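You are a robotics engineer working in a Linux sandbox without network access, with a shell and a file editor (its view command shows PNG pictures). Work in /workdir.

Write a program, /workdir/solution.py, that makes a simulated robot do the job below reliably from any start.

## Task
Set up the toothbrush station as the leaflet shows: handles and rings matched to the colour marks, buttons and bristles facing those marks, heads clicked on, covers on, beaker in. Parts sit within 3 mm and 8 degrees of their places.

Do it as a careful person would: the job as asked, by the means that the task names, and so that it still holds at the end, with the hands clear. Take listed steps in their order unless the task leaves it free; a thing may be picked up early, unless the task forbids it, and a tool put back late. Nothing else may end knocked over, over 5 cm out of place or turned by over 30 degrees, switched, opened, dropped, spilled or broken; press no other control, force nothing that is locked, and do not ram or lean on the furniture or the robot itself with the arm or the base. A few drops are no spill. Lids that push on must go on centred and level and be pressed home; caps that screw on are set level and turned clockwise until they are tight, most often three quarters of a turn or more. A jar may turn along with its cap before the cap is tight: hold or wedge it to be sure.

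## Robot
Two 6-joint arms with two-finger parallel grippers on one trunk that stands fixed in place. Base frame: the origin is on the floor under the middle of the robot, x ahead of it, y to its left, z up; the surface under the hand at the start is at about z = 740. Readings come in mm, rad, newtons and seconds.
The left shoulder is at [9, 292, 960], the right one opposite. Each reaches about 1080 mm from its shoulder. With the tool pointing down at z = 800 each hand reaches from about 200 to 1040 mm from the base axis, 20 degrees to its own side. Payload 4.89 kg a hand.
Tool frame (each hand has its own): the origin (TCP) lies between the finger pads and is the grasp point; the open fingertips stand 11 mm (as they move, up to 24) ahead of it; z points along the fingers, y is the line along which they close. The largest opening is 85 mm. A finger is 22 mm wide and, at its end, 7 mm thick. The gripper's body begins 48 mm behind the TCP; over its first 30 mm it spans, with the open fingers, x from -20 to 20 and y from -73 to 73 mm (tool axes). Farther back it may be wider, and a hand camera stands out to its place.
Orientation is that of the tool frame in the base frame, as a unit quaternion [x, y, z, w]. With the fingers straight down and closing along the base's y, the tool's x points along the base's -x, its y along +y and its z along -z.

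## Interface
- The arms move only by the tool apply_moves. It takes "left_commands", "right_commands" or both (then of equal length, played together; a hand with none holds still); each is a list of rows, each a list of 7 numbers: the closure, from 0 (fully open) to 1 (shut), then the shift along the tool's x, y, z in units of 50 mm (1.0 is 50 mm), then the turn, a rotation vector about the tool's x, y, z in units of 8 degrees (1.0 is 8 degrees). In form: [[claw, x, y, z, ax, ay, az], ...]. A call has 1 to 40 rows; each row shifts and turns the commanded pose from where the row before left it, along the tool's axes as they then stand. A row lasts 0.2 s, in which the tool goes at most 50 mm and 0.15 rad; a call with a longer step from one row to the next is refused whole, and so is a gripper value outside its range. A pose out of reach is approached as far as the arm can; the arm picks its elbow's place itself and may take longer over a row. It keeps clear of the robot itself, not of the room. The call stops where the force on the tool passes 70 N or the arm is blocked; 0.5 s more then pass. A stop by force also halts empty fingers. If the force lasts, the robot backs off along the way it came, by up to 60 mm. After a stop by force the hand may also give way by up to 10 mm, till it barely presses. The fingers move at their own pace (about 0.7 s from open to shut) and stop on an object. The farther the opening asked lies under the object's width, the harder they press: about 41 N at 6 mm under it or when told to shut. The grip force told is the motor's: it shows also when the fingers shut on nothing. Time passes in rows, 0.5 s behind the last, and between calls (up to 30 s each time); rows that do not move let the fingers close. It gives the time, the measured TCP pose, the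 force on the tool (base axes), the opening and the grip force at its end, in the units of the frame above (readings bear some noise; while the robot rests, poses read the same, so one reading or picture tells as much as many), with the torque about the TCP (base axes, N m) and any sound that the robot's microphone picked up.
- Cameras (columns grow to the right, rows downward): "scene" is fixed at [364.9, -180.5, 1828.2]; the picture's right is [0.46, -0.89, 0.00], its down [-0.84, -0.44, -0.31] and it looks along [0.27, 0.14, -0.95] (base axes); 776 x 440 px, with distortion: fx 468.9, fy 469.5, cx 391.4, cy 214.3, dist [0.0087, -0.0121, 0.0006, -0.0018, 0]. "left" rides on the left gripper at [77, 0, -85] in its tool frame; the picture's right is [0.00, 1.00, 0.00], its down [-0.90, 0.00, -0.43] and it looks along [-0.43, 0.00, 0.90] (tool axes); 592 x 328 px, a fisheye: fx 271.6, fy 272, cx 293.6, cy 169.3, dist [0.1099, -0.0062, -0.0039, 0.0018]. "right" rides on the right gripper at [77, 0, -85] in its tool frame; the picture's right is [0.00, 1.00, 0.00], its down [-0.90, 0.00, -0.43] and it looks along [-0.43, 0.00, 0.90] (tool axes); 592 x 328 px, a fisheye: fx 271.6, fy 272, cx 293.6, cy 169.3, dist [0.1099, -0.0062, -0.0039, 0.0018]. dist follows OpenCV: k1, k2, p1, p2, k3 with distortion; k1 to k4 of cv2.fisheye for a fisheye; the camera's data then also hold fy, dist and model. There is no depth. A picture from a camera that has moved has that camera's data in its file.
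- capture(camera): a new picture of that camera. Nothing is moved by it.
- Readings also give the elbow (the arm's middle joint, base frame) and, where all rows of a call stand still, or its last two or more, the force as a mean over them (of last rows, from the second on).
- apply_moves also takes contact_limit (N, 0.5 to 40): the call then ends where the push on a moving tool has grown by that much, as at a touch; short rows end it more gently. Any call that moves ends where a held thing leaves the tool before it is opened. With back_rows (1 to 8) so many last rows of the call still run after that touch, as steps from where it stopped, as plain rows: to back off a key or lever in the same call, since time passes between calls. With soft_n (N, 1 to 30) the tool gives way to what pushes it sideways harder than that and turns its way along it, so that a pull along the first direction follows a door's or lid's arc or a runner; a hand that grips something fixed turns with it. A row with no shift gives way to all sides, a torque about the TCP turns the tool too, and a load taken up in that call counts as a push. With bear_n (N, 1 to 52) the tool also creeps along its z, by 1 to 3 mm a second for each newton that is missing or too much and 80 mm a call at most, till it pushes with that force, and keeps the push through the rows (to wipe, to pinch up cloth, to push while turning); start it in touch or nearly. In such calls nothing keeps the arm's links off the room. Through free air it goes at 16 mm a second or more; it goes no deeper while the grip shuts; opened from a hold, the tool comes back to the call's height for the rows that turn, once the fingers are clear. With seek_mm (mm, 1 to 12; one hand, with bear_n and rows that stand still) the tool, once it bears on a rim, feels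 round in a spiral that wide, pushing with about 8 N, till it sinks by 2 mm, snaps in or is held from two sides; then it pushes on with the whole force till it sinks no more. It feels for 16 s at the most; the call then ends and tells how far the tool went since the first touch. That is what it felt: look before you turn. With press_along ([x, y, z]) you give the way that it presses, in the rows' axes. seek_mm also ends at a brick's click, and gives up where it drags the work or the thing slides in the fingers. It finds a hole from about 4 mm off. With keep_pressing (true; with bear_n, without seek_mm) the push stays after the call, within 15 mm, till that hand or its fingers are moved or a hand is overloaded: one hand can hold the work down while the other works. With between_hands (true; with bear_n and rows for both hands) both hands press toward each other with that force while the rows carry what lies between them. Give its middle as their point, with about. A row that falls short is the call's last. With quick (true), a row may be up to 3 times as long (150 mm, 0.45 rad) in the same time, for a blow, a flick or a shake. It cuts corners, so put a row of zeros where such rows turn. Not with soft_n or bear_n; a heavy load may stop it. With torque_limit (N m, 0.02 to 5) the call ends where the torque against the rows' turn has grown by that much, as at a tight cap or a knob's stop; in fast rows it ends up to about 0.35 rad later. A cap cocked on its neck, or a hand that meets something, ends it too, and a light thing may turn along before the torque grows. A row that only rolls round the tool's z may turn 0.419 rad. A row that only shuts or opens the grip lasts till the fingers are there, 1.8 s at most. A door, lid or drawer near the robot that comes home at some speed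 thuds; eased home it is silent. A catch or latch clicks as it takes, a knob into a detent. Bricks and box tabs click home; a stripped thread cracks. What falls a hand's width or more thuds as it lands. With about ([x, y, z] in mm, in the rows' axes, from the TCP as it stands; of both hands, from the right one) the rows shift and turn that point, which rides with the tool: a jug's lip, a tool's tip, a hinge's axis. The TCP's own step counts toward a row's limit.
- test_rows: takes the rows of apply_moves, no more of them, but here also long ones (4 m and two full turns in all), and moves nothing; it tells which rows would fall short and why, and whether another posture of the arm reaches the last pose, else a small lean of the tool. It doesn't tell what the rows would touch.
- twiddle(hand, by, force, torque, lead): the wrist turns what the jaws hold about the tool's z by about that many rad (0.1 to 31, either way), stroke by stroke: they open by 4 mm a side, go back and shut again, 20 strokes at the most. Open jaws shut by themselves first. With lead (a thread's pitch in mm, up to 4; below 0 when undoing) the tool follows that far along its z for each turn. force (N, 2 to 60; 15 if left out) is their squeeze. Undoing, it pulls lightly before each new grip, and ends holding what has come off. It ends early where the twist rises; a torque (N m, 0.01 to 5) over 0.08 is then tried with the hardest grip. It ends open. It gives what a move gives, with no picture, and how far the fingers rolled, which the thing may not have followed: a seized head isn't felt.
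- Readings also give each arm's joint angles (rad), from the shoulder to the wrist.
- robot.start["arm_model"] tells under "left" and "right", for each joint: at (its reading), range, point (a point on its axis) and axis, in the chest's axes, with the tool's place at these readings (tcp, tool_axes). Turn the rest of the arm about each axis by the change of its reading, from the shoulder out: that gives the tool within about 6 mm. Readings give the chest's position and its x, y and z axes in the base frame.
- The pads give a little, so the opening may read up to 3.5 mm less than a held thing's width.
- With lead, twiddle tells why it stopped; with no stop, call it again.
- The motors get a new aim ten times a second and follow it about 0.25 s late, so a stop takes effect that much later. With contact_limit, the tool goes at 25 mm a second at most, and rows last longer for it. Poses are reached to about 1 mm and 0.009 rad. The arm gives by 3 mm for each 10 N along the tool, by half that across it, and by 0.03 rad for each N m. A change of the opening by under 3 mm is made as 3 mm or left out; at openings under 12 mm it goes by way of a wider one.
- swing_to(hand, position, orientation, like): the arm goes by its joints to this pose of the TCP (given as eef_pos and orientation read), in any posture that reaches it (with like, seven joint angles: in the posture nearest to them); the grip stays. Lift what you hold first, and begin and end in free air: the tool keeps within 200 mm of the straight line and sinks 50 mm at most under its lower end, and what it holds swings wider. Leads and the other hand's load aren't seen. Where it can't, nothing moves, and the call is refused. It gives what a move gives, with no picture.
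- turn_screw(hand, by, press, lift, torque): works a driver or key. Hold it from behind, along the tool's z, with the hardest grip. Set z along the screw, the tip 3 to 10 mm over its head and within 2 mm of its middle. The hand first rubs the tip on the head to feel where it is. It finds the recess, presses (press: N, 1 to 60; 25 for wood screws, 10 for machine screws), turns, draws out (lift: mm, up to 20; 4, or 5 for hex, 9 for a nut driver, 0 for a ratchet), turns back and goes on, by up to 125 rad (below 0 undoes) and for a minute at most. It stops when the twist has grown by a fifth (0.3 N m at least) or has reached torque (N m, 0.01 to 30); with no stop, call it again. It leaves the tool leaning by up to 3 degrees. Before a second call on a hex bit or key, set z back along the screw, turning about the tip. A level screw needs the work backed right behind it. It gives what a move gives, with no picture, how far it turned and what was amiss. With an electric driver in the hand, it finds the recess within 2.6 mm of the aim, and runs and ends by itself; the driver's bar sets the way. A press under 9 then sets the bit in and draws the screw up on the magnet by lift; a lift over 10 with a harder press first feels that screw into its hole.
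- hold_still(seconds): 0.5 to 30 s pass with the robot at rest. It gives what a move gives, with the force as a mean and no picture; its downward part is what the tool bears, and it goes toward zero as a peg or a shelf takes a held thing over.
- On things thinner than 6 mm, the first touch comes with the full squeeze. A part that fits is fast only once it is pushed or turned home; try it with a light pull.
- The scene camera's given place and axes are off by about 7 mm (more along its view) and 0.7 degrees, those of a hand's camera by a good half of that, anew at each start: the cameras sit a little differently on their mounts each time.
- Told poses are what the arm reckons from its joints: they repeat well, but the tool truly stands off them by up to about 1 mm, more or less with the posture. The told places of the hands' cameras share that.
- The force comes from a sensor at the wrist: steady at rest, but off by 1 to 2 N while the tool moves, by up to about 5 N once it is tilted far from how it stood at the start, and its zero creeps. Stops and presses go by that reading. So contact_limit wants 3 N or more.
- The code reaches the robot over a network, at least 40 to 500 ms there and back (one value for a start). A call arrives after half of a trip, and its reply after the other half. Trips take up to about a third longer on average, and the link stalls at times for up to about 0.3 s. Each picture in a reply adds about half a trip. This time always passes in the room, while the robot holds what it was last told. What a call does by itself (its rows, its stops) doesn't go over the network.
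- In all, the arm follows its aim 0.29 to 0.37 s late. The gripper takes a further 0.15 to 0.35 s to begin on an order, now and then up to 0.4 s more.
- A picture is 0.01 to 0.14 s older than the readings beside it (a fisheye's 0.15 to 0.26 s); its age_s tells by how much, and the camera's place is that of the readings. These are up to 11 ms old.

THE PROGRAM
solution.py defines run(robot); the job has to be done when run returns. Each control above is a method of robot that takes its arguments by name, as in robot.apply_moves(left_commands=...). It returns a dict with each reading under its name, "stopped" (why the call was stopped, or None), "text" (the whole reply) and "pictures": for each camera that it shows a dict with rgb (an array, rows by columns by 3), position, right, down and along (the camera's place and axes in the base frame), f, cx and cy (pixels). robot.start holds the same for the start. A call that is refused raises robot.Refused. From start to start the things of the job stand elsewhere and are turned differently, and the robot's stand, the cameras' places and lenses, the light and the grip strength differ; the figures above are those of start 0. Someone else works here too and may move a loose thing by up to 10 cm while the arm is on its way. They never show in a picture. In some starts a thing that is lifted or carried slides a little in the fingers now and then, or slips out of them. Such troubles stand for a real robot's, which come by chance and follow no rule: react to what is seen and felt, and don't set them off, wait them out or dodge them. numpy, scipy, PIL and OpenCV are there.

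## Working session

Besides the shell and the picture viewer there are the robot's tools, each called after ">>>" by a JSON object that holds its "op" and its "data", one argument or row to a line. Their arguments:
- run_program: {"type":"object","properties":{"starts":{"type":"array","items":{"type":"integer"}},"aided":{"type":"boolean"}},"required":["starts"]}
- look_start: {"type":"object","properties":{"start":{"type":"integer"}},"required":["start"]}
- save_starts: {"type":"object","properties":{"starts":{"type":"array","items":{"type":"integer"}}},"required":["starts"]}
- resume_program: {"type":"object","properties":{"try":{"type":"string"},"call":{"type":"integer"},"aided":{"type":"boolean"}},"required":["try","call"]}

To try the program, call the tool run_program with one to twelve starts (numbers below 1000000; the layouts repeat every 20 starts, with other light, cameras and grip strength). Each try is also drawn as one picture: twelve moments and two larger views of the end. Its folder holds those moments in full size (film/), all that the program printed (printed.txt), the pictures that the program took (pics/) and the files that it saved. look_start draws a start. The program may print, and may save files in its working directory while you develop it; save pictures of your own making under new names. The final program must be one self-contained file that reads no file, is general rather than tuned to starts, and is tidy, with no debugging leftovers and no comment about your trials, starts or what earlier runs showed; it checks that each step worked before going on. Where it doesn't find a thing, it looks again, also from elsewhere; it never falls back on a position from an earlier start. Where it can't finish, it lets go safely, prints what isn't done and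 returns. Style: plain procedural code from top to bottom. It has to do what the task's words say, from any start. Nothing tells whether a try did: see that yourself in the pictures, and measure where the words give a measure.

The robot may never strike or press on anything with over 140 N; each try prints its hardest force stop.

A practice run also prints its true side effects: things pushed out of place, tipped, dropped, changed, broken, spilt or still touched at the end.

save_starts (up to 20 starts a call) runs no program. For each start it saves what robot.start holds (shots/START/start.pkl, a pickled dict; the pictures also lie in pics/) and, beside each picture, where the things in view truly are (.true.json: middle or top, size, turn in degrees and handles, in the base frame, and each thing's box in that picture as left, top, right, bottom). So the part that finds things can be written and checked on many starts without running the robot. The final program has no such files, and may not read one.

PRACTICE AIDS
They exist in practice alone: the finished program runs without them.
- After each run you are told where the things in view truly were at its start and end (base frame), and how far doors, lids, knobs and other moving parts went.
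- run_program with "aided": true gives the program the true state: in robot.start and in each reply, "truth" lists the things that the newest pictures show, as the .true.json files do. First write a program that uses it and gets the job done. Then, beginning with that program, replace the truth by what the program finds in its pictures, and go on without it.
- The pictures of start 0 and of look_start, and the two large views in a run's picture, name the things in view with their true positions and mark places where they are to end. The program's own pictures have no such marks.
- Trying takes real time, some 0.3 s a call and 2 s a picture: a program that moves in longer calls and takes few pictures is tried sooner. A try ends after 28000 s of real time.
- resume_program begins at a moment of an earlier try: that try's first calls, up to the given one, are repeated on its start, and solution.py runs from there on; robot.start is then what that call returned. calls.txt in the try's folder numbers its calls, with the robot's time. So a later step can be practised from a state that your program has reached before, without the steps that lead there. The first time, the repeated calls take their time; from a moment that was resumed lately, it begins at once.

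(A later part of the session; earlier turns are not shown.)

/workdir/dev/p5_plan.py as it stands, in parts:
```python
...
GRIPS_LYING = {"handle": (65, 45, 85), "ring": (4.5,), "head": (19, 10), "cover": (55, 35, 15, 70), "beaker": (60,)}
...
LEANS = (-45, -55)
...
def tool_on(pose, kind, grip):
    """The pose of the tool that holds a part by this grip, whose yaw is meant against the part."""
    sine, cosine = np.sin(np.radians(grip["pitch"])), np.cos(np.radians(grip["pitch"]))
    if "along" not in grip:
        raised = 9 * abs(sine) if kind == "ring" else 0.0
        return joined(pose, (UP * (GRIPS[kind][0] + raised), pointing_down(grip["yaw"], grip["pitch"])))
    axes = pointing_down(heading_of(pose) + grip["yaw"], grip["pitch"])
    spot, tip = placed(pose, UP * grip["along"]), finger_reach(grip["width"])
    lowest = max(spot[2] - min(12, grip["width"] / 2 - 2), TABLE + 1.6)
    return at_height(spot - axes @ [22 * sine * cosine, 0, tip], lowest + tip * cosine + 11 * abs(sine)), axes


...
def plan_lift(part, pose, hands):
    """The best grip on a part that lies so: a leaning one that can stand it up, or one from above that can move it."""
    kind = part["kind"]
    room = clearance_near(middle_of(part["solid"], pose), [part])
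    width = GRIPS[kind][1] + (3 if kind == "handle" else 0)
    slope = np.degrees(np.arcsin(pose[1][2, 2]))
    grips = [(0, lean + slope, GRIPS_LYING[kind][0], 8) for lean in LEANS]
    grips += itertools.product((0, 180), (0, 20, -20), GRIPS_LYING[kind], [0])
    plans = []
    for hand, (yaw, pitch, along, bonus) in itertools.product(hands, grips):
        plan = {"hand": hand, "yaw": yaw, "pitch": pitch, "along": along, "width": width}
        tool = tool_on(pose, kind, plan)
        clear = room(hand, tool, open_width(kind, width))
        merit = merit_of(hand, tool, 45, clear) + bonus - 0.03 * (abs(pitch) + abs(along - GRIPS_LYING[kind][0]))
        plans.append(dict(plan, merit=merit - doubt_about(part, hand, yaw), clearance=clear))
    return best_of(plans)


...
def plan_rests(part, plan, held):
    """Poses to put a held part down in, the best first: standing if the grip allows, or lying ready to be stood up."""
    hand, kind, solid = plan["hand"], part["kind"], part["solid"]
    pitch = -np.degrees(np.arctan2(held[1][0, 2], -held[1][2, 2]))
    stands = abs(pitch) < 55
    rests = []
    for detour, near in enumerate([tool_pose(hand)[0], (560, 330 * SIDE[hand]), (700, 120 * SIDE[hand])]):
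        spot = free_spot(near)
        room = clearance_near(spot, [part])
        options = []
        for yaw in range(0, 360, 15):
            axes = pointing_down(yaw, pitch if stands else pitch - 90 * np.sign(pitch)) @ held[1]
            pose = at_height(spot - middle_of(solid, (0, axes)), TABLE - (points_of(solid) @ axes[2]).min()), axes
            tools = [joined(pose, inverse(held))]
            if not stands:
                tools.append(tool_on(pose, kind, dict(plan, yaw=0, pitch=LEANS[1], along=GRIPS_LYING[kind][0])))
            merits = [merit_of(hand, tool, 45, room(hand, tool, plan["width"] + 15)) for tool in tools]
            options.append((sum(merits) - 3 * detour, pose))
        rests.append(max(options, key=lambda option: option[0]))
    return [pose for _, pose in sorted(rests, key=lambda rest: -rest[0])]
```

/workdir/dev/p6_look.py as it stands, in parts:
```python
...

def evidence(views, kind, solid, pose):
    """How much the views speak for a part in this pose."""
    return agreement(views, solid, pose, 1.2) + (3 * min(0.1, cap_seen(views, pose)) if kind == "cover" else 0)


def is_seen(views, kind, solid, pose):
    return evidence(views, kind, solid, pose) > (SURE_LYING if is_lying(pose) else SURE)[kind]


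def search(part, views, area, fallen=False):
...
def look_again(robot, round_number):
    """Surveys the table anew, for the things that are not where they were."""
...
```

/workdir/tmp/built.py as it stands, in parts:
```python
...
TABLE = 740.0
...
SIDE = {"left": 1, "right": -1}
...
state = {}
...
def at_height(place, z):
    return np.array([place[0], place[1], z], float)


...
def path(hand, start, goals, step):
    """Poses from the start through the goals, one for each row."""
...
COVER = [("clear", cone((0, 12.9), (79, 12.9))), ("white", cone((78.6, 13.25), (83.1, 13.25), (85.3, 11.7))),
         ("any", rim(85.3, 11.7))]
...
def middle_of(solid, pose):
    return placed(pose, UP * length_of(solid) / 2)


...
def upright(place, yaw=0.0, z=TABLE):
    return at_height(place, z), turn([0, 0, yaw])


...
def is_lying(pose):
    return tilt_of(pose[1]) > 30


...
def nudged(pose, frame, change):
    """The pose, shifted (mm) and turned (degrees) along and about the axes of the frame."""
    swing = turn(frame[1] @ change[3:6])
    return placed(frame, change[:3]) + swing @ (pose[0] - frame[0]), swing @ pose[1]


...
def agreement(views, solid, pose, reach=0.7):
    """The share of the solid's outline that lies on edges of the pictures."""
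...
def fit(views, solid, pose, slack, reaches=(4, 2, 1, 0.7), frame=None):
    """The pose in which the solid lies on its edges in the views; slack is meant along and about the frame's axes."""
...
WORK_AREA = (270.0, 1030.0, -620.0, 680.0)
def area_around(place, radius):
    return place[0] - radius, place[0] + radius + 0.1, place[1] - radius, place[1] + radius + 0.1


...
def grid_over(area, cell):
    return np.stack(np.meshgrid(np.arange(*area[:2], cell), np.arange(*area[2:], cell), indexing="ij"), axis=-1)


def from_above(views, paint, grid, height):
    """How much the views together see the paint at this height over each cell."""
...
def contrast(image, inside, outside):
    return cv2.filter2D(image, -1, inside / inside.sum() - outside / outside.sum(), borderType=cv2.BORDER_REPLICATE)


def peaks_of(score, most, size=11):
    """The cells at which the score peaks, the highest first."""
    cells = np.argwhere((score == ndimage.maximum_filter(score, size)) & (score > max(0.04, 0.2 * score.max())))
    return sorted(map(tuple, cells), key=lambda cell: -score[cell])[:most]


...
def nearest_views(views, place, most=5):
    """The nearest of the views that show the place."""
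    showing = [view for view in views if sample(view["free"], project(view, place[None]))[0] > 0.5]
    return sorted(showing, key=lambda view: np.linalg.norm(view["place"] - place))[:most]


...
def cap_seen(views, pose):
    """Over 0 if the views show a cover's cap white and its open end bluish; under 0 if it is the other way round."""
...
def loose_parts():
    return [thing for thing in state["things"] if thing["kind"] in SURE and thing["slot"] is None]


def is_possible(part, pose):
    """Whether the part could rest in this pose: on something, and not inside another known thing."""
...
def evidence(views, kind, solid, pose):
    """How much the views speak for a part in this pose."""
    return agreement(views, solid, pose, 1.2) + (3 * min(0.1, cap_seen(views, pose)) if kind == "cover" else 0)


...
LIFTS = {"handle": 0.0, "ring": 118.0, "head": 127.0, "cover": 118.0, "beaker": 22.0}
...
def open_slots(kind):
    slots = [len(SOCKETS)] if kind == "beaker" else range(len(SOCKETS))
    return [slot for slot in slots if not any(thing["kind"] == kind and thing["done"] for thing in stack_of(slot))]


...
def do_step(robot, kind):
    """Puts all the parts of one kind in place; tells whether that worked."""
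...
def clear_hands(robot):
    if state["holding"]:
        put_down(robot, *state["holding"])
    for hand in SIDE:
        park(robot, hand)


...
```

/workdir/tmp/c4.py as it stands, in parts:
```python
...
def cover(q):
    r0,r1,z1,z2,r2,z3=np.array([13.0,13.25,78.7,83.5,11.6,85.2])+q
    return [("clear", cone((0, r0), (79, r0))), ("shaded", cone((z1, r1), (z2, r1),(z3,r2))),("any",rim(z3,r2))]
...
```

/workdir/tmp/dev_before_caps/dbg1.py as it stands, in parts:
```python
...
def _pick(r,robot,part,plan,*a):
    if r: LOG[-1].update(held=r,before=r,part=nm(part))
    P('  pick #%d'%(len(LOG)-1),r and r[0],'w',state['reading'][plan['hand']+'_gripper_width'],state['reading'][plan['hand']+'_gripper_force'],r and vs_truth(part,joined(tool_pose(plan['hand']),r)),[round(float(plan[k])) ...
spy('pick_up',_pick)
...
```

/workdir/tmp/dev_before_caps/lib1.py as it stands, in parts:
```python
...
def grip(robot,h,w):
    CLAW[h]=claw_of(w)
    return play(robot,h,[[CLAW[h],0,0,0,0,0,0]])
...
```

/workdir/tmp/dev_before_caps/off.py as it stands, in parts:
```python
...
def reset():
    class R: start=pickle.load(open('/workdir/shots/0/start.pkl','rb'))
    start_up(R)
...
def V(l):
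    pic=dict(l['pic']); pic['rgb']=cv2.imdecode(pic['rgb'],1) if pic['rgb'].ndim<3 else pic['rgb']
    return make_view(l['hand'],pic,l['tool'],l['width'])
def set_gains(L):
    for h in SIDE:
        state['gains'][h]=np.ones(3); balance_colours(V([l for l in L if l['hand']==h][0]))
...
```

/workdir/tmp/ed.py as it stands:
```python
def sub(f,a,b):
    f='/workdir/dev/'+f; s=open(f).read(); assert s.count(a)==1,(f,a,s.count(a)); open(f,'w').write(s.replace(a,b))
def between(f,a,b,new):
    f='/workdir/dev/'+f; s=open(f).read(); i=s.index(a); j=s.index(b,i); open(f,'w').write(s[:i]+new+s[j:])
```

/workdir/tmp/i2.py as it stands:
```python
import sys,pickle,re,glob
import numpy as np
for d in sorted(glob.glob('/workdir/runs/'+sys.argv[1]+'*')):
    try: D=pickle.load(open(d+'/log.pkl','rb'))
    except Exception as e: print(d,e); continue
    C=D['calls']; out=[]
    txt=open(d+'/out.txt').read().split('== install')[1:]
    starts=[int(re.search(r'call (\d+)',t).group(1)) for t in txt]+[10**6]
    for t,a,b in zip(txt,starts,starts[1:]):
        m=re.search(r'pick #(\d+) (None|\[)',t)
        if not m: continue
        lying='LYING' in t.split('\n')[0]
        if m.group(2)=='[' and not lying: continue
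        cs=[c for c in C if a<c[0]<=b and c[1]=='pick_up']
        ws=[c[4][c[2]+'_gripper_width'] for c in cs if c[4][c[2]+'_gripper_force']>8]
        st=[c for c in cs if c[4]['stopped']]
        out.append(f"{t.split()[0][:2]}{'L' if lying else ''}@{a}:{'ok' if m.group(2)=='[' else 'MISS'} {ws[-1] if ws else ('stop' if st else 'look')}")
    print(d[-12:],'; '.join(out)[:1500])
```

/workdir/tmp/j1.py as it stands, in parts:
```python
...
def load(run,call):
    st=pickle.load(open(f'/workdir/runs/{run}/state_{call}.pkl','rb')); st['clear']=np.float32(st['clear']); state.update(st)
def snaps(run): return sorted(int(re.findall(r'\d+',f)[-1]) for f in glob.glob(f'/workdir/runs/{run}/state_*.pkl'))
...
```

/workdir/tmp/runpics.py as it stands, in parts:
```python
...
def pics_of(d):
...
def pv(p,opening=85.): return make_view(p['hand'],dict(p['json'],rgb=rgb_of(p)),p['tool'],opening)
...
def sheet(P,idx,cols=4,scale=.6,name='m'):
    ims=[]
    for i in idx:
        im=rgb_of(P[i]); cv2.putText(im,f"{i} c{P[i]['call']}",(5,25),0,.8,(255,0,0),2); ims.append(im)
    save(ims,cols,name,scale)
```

```bash
cd /workdir && python3 tmp/i2.py 037 | sed 's/[a-zA-Z]*@[0-9]*:ok [0-9.]*;\? \?//g'; awk '/call 1051 /{p=1} /call 1148 /{p=0} p' runs/037_start113/out.txt | grep -v -- "->" | cut -c1-150; grep -n "rip\|ring pink" runs/037_start113/out.txt | cut -c1-120;  grep -A4 "ring pink.*LYING" runs/037_start113/out.txt | grep "pick" | cut -c1-150
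python3 - <<'E'
import sys; sys.path.insert(0,'/workdir/tmp')
from runpics import *
P=pics_of('037_start113'); i=[k for k,p in enumerate(P) if p['call']>1051][0]; Q=pics_of('037_start100'); j=[k for k,p in enumerate(Q) if p['call']>1120][0]
P2=P+Q; n=len(P); sheet(P2,[i+1,i+3,i+4,n+j,n+j+2,n+j+3],3,.9)
E
```

```text
037_start100 
037_start103 
037_start104 coL@823:MISS stop; coL@837:MISS stop; 
037_start106 
037_start110 
037_start111 haL@267:MISS look; 
037_start112 
037_start113 ha@211:MISS stop; coL@1051:MISS stop; coL@1064:MISS stop; coL@1077:MISS stop; coL@1090:MISS stop; coL@1103:MISS stop; coL@1118:MISS stop; coL@1148:MISS stop; coL@1163:MISS stop; coL@1227:MISS stop; coL@1263:MISS stop; coL@1278:MISS stop; coL@1443:MISS stop; 
== look_again #429 call 1051 missing []
== install cover slot 2 call 1051 t 2205.20 [ 970.5 -325.4  748.8] right LYING
  check #432 3 err[-0.4  0.2  1. ] truetilt90 ag 0.61 
  pick #434 None w 37.30 0.00 None [0, 20, 15] clear -30.70
== install cover slot 2 call 1064 t 2259.50 [ 965.4 -326.7  754.6] right LYING
  check #437 3 err[-0.6  0.1  1.2] truetilt90 ag 0.43 
  pick #439 None w 36.80 0.00 None [0, 20, 15] clear -30.60
== install cover slot 2 call 1077 t 2306.40 [ 965.5 -326.7  754.2] right LYING
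  check #442 3 err[-0.3 -0.   0.7] truetilt90 ag 0.51 
  pick #444 None w 37.50 0.00 None [0, 20, 15] clear -31.07
== install cover slot 2 call 1090 t 2352.50 [ 965.4 -327.   754.4] right LYING
  check #447 3 err[-0.7  0.1  1. ] truetilt90 ag 0.61 
  pick #449 None w 37.30 0.00 None [0, 20, 15] clear -30.02
== install cover slot 2 call 1103 t 2398.90 [ 965.3 -326.7  755.3] right LYING
  check #452 3 err[-0.1 -0.4  0. ] truetilt90 ag 0.47 
  pick #455 None w 37.30 0.00 None [0, 20, 15] clear -26.80
== install cover slot 2 call 1118 t 2447.60 [ 965.7 -326.6  753.9] right LYING
  check #458 3 err[-0.6 -0.2  1.1] truetilt90 ag 0.52 
  pick #461 None w 36.80 0.10 None [0, 20, 15] clear -25.24
== install cover slot 2 call 1133 t 2496.30 [907.1   7.4 752.4] left LYING
  check #464 3 err[1.2 0.1 0.1] truetilt90 ag 0.64 
  push #464 left from [889.7 113.3 768.2] by [  4.6 -39.7   0. ] tilt 0 merit -167.65 ok
2:   base err[ 0.3 -0.3  0. ] yaw+0; rack ; handle green err[-0.3  0.3  0.5] yaw+3; handle orange err[-0.3 -0.8  0.5] ya
104:== install ring pink slot 3 call 518 t 1109.50 [ 770.8 -156.1  740. ] right 
108:  FORCED ring pink at [ 737. -128. 1065.]
120:== install ring pink slot 3 call 603 t 1269.80 [ 771.9 -139.9  751.8] left LYING
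125:== install ring pink slot 3 call 623 t 1323.70 [497.1 316.1 750.9] left LYING
130:== install ring pink slot 3 call 644 t 1367.40 [492.3 309.8 750.9] left LYING
135:== install ring pink slot 3 call 665 t 1412.40 [497.1 316.1 750.9] left LYING
140:== install ring pink slot 3 call 686 t 1458.30 [492.3 309.9 750.9] left LYING
145:== install ring pink slot 3 call 707 t 1505.30 [495.9 316.  739.6] left 
  pick #254 [ 9.6  0.  15.7] w 20.70 19.30 err[0.2 0.  0.7] truetilt90 [0, 20, 4] clear 4.28
  pick #262 [ 4.7 -0.  15. ] w 20.70 19.30 err[0.3 0.  0.4] truetilt90 [0, 0, 4] clear 38.75
  pick #270 [-4.3  0.1 14.9] w 20.70 18.30 err[0.5 0.3 1.2] truetilt90 [180, 0, 4] clear 39.42
  pick #278 [ 4.9  0.  15.4] w 20.70 19.40 err[0.5 0.6 1.2] truetilt90 [0, 0, 4] clear 38.46
  pick #286 [-2.2 -0.  21. ] w 20.70 18.80 err[1.2 0.6 0.6] truetilt90 [0, -44, 4] clear 24.21
```

View /workdir/tmp/m.png

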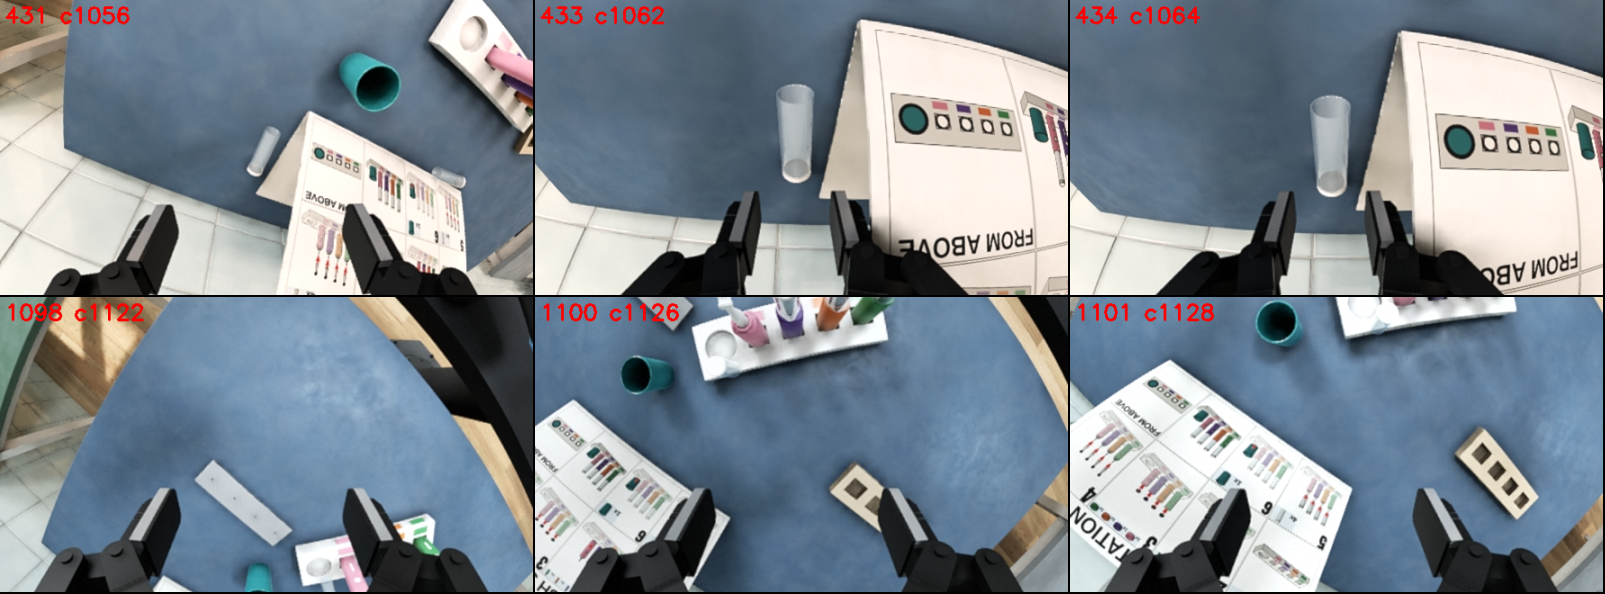

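```bash
cd /workdir && cat > tmp/k2.py <<'E'
import sys,pickle,glob,re; sys.path.insert(0,'/workdir/tmp')
from j1 import *
import off
def ranks(V,T,ground):
    grid=grid_over(WORK_AREA,2.); radii=np.linalg.norm(grid_over(area_around((0,0),20),2.),axis=-1); i,o=radii<=11,(radii>=16)&(radii<=20)
    w=contrast(from_above(V,'white',grid,ground+84),i,o); c=np.mean([contrast(from_above(V,'clear',grid,ground+h),i,o) for h in (15,40,65)],axis=0)
    return [[next((k for k,p in enumerate(peaks_of(s,12)) if np.linalg.norm(grid[p]-t[:2])<8),'-') for t in T] for s in (w,c,w+c)]
if sys.argv[1]=='b':
  for run,calls,t in (('037_start100',(1091,1143,1169),(654,-152)),('036_start109',(1118,1309),(432,-63))):
    P=pics_of(run)
    for call in snaps(run):
        if not calls[0]-30<=call<=calls[-1]: continue
        load(run,call); V=[pv(P[i]) for i in [i for i,p in enumerate(P) if p['call']>call][:12]]
        pose=upright(t,0,774); near=nearest_views(V,middle_of(COVER,pose),4); pose=fit(near,COVER,pose,(8,8,0,0,0,0),(4,2,1))
        print(run,call,ranks(V,[np.array(t)],34),'ev %.2f cap %.2f'%(evidence(near,'cover',COVER,pose),cap_seen(near,pose)),is_possible([p for p in loose_parts() if p['kind']=='cover'][0],pose))
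else:
  D=pickle.load(open('tmp/surveys.pkl','rb'))
  for r,(L,T,m) in list(D.items())[::2]:
    reset(); set_gains(L); state['mount']=m; vs=[off.V(l) for l in L[:12]]
    print(r[-7:],ranks(vs,[np.array(c) for c in {tuple(t['centre']) for t in T if 'cover' in t['name']}],0),flush=True)
E
(python3 tmp/k2.py b > tmp/o1.txt 2>&1 &  python3 tmp/k2.py a > tmp/o2.txt 2>&1; wait); cat tmp/o1.txt tmp/o2.txt
```

```text
037_start100 1092 [[0], [0], [0]] ev 0.46 cap 0.04 True
037_start100 1117 [[0], [1], [0]] ev 0.43 cap 0.03 True
037_start100 1143 [[2], [0], [0]] ev 0.51 cap 0.04 True
037_start100 1169 [[0], [0], [0]] ev 0.47 cap 0.04 True
036_start109 1118 [[0], ['-'], [0]] ev 0.43 cap 0.02 True
036_start109 1309 [[0], [4], [0]] ev 0.39 cap 0.00 True
_start0 [[1, 3, 0, 2], ['-', '-', '-', '-'], [1, 3, 0, 2]]
_start2 [[3, 2, 1, 0], ['-', 6, '-', '-'], [3, 0, 1, 2]]
_start4 [[3, 1, 2, 0], [2, 6, '-', 4], [1, 2, 3, 0]]
start10 [[2, 0, 1, 3], [8, '-', '-', '-'], [0, 2, 1, 3]]
start12 [[2, 0, 1, 3], ['-', '-', '-', 10], [2, 0, 1, 3]]
_start6 [[1, 2, 3, 0], [7, 5, 10, 6], [2, 1, 3, 0]]
_start8 [[3, 0, 1, 2], ['-', '-', '-', 3], [3, 0, 2, 1]]
start14 [[2, 3, 0, 1], ['-', '-', 9, '-'], [2, 4, 1, 0]]
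start16 [[0, 1, 2, 3], ['-', '-', '-', 10], [0, 2, 3, 1]]
start18 [[2, 1, 3, 0], ['-', 10, 4, 7], [3, 1, 2, 0]]
start26 [[1, 0, 3, 2], ['-', '-', '-', '-'], [1, 0, 3, 2]]
start40 [[2, 3, 1, 0], ['-', '-', '-', '-'], [2, 3, 1, 0]]
start42 [[2, 3, 4, 1], ['-', '-', '-', '-'], [2, 4, 3, 1]]
start44 [[2, 0, 3, 1], ['-', 5, 7, 9], [4, 0, 2, 1]]
```

```bash
cd /workdir && python3 - <<'E'
import sys; sys.path.insert(0,'/workdir/tmp')
from ed import *
between('p6_look.py','def evidence','def is_seen','''def evidence(views, kind, solid, pose):
    """How much the views speak for a part in this pose. A cover's cap counts too, if the table is behind the cover."""
    share = agreement(views, solid, pose, 1.2)
    if kind == "cover":
        share += min(0.3, 3 * cap_seen(views, pose)) if is_lying(pose) or pose[0][2] < TABLE + 30 else 0.27
    return share


''')
sub('p5_plan.py','''    lowest = max(spot[2] - min(12, grip["width"] / 2 - 2), TABLE + 1.6)
    return at_height(spot - axes @ [22 * sine * cosine, 0, tip], lowest + tip * cosine + 11 * abs(sine)), axes
''','''    lowest = max(spot[2] - min(12, grip["width"] / 2 - 2), TABLE + 1.6) + 0.42 * abs(grip["roll"])
    place = at_height(spot - axes @ [22 * sine * cosine, 0, tip], lowest + tip * cosine + 11 * abs(sine))
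    return nudged((place, axes), (spot, pose[1]), np.array([0, 0, 0, 0, 0, grip["roll"]]))
''')
sub('p5_plan.py','''    grips = [(0, lean + slope, GRIPS_LYING[kind][0], 8) for lean in LEANS]
    grips += itertools.product((0, 180), (0, 20, -20), GRIPS_LYING[kind], [0])
    plans = []
    for hand, (yaw, pitch, along, bonus) in itertools.product(hands, grips):
        plan = {"hand": hand, "yaw": yaw, "pitch": pitch, "along": along, "width": width}
''','''    grips = [(0, lean + slope, 0, GRIPS_LYING[kind][0], 8) for lean in LEANS]
    grips += itertools.product((0, 180), (0, 20, -20), [0], GRIPS_LYING[kind], [0])
    if kind == "cover":
        grips += itertools.product((0, 180), (0, 20, -20), (15, -15), GRIPS_LYING[kind], [-10])
    plans = []
    for hand, (yaw, pitch, roll, along, bonus) in itertools.product(hands, grips):
        plan = {"hand": hand, "yaw": yaw, "pitch": pitch, "roll": roll, "along": along, "width": width}
''')
sub('p5_plan.py','''                tools.append(tool_on(pose, kind, dict(plan, yaw=0, pitch=LEANS[1], along=GRIPS_LYING[kind][0])))
''','''                next_grip = dict(plan, yaw=0, pitch=LEANS[1], roll=0, along=GRIPS_LYING[kind][0])
                tools.append(tool_on(pose, kind, next_grip))
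''')
sub('dbg1.py',"('yaw','last yaw','pitch','along')","('yaw','last yaw','pitch','roll','along')")
E
cat > dev/t_resume.py <<'E'


def _run(robot):
    import glob
    for f in glob.glob('/workdir/runs/03[67]_start*/state_*.pkl'):
        st=pickle.load(open(f,'rb'))
        if abs(st['reading']['clock']-robot.start['clock'])<3 and all(np.linalg.norm(np.array(st['reading'][h+'_eef_pos'])-robot.start[h+'_eef_pos'])<2 for h in SIDE): break
    else: P('no snapshot',robot.start['clock']); return
    P('resumed',f); st['clear']=np.float32(st['clear']); state.update(st,reading=robot.start)
    for kind in LIFTS:
        if open_slots(kind):
            look_again(robot,0)
            if not do_step(robot,kind): break
    clear_hands(robot)
E
ls runs/037_start113/*.pkl | xargs -n1 basename | tr '\n' ' '; python3 tmp/j6.py 037_start100:1092,1117 037_start113:1025 036_start109:1118,1309; grep -A12 "call 823 " runs/037_start104/out.txt | cut -c1-140;  grep -B3 "call 823 " runs/037_start104/out.txt | cut -c1-140
```

```text
log.pkl state_1026.pkl state_1199.pkl state_1314.pkl state_164.pkl state_258.pkl state_576.pkl 100 1092 8s cover [ 654. -151.  817.] S e2
100 1117 8s cover [ 654. -150.  817.] S e2
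== install cover slot 2 call 823 t 1966.20 [651.4  -6.6 753. ] right LYING
  check #347 3 err[-0.2  0.4  0.4] truetilt90 ag 0.65 
  pick #350 None w 37.10 0.30 None [0, -20, 15] clear 23.96
   -> False home False
== install cover slot 2 call 837 t 1995.90 [648.1  -7.7 752.5] left LYING
  check #353 3 err[ 0.  -0.2 -0.2] truetilt90 ag 0.61 
  pick #356 None w 36.70 0.30 None [0, -20, 15] clear 23.64
   -> False home False
== install cover slot 2 call 853 t 2034.10 [649.   -7.6 751.2] right LYING
  check #359 3 err[-0.   0.6  0.1] truetilt90 ag 0.66 
  push #359 right from [717.1 -89.7 770.7] by [-49.7  49.3   0. ] tilt 25 merit 3.25 ok
   -> False home False
== install cover slot 2 call 869 t 2094.80 [597.9  43.  752.7] right LYING
  check #344 3 err[0.  0.4 0.9] truetilt90 ag 0.67 
  push #344 right from [ 768.8 -139.2  770.9] by [-49.4  49.6   0. ] tilt 25 merit 4.67 ok
   -> False home False
== install cover slot 2 call 823 t 1966.20 [651.4  -6.6 753. ] right LYINGTraceback (most recent call last):
  File "/workdir/tmp/j6.py", line 10, in <module>
    load(run,call); idx=[i for i,p in enumerate(P) if p['call']>call][:12]; V=[pv(P[i]) for i in idx]
    ~~~~^^^^^^^^^^
  File "/workdir/tmp/j1.py", line 5, in load
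    st=pickle.load(open(f'/workdir/runs/{run}/state_{call}.pkl','rb')); st['clear']=np.float32(st['clear']); state.update(st)
                   ~~~~^^^^^^^^^^^^^^^^^^^^^^^^^^^^^^^^^^^^^^^^^^^^^^
FileNotFoundError: [Errno 2] No such file or directory: '/workdir/runs/037_start113/state_1025.pkl'
```

```bash
cd /workdir && ls && ls dev tmp | head -120 && cat dev/t_resume.py && cat dev/build.py
```

```text
dev
pics
runs
shots
solution.py
start0
tmp
dev:
build.py
cal20.pkl
cal20b.pkl
cal_start0.pkl
dbg0.py
dbg1.py
geo.py
lib0.py
lib1.py
mont.py
off.py
p1_motion.py
p2_camera.py
p3_shapes.py
p4_find.py
p5_plan.py
p6_look.py
p7_work.py
t_drop.py
t_head.py
t_key.py
t_reach.py
t_resume.py
t_slide.py
t_slip.py
t_slip2.py

tmp:
a.py
a1.py
a2.py
a3.py
a4.py
a5.py
a6.py
a7.py
a8.py
b1.py
b2.py
b3.py
b4.py
b5.py
brief.py
built.py
c3.py
c4.py
c5.py
c6.py
c7.py
c8.py
c9.py
cal.py
cal0.pkl
crop.py
crop2.py
d1.py
d2.py
d3.py
dev_before_burnt
dev_before_caps
dev_before_lying
dev_before_memory
dev_before_push
dev_before_tidy
ds.py
e1.py
e2.py
e3.py
e4.py
e5.py
e5_0.txt
e5_1.txt
e6.py
e7.py
e8.py
e9.py
ed.py
ends.py
err62_new.pkl
err62_old.pkl
err63_new.pkl
err63_old.pkl
f1.py
f2.py
f3.py
g1.py
g2.py
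g3.py
g4.py
g5.py
g6.py
g7.py
g8.py
g9.py
h1.py
h2.py
h3.py
heads.pkl
held.pkl
i1.py
i2.py
ims0.pkl
ims1.pkl
inhand.py
j1.py
j2.py
j3.py
j4.py
j5.py
j6.py
j7.py
j8.py
k1.py
k2.py
k47.py
lint.py
m.png
m2.png
m40.png


def _run(robot):
    import glob
    for f in glob.glob('/workdir/runs/03[67]_start*/state_*.pkl'):
        st=pickle.load(open(f,'rb'))
        if abs(st['reading']['clock']-robot.start['clock'])<3 and all(np.linalg.norm(np.array(st['reading'][h+'_eef_pos'])-robot.start[h+'_eef_pos'])<2 for h in SIDE): break
    else: P('no snapshot',robot.start['clock']); return
    P('resumed',f); st['clear']=np.float32(st['clear']); state.update(st,reading=robot.start)
    for kind in LIFTS:
        if open_slots(kind):
            look_again(robot,0)
            if not do_step(robot,kind): break
    clear_hands(robot)
import sys,glob
def source(extra=()):
    return ''.join(open(f).read() for f in sorted(glob.glob('/workdir/dev/p[0-9]_*.py'))+list(extra))
if __name__=='__main__':
    open('/workdir/solution.py','w').write(source(sys.argv[1:]))
```

```bash
cd /workdir; wc -l dev/p*.py
```

```text
  196 dev/p1_motion.py
   95 dev/p2_camera.py
  245 dev/p3_shapes.py
  249 dev/p4_find.py
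  251 dev/p5_plan.py
  263 dev/p6_look.py
  401 dev/p7_work.py
 1700 total
```

```bash
cd /workdir && python3 dev/build.py && python3 tmp/lint.py; grep -n "truth\|pickle\|open(" solution.py | head; (timeout 500 python3 tmp/j6.py 037_start113:1026 036_start109:1118,1309 2>&1 | tail -30)
```

```text
unused top ['run']
move unused [] undefined ['step', 'rest'] shadows []
1701 lines; >120: 0 >130: 0
113 1026 16s cover [900.  49. 754.] L e2 push -128; cover [1013. -322.  748.] L e7 grip p20 c-8
109 1118 20s cover [ 521. -231.  754.] L e6 grip p-44 c20; cover [709. -48. 751.] L e2 grip p0 c36; cover [431. -62. 817.] S e2
109 1309 13s cover [ 479. -222.  752.] L e5 grip p-43 c23; cover [430. -59. 817.] S e4
```

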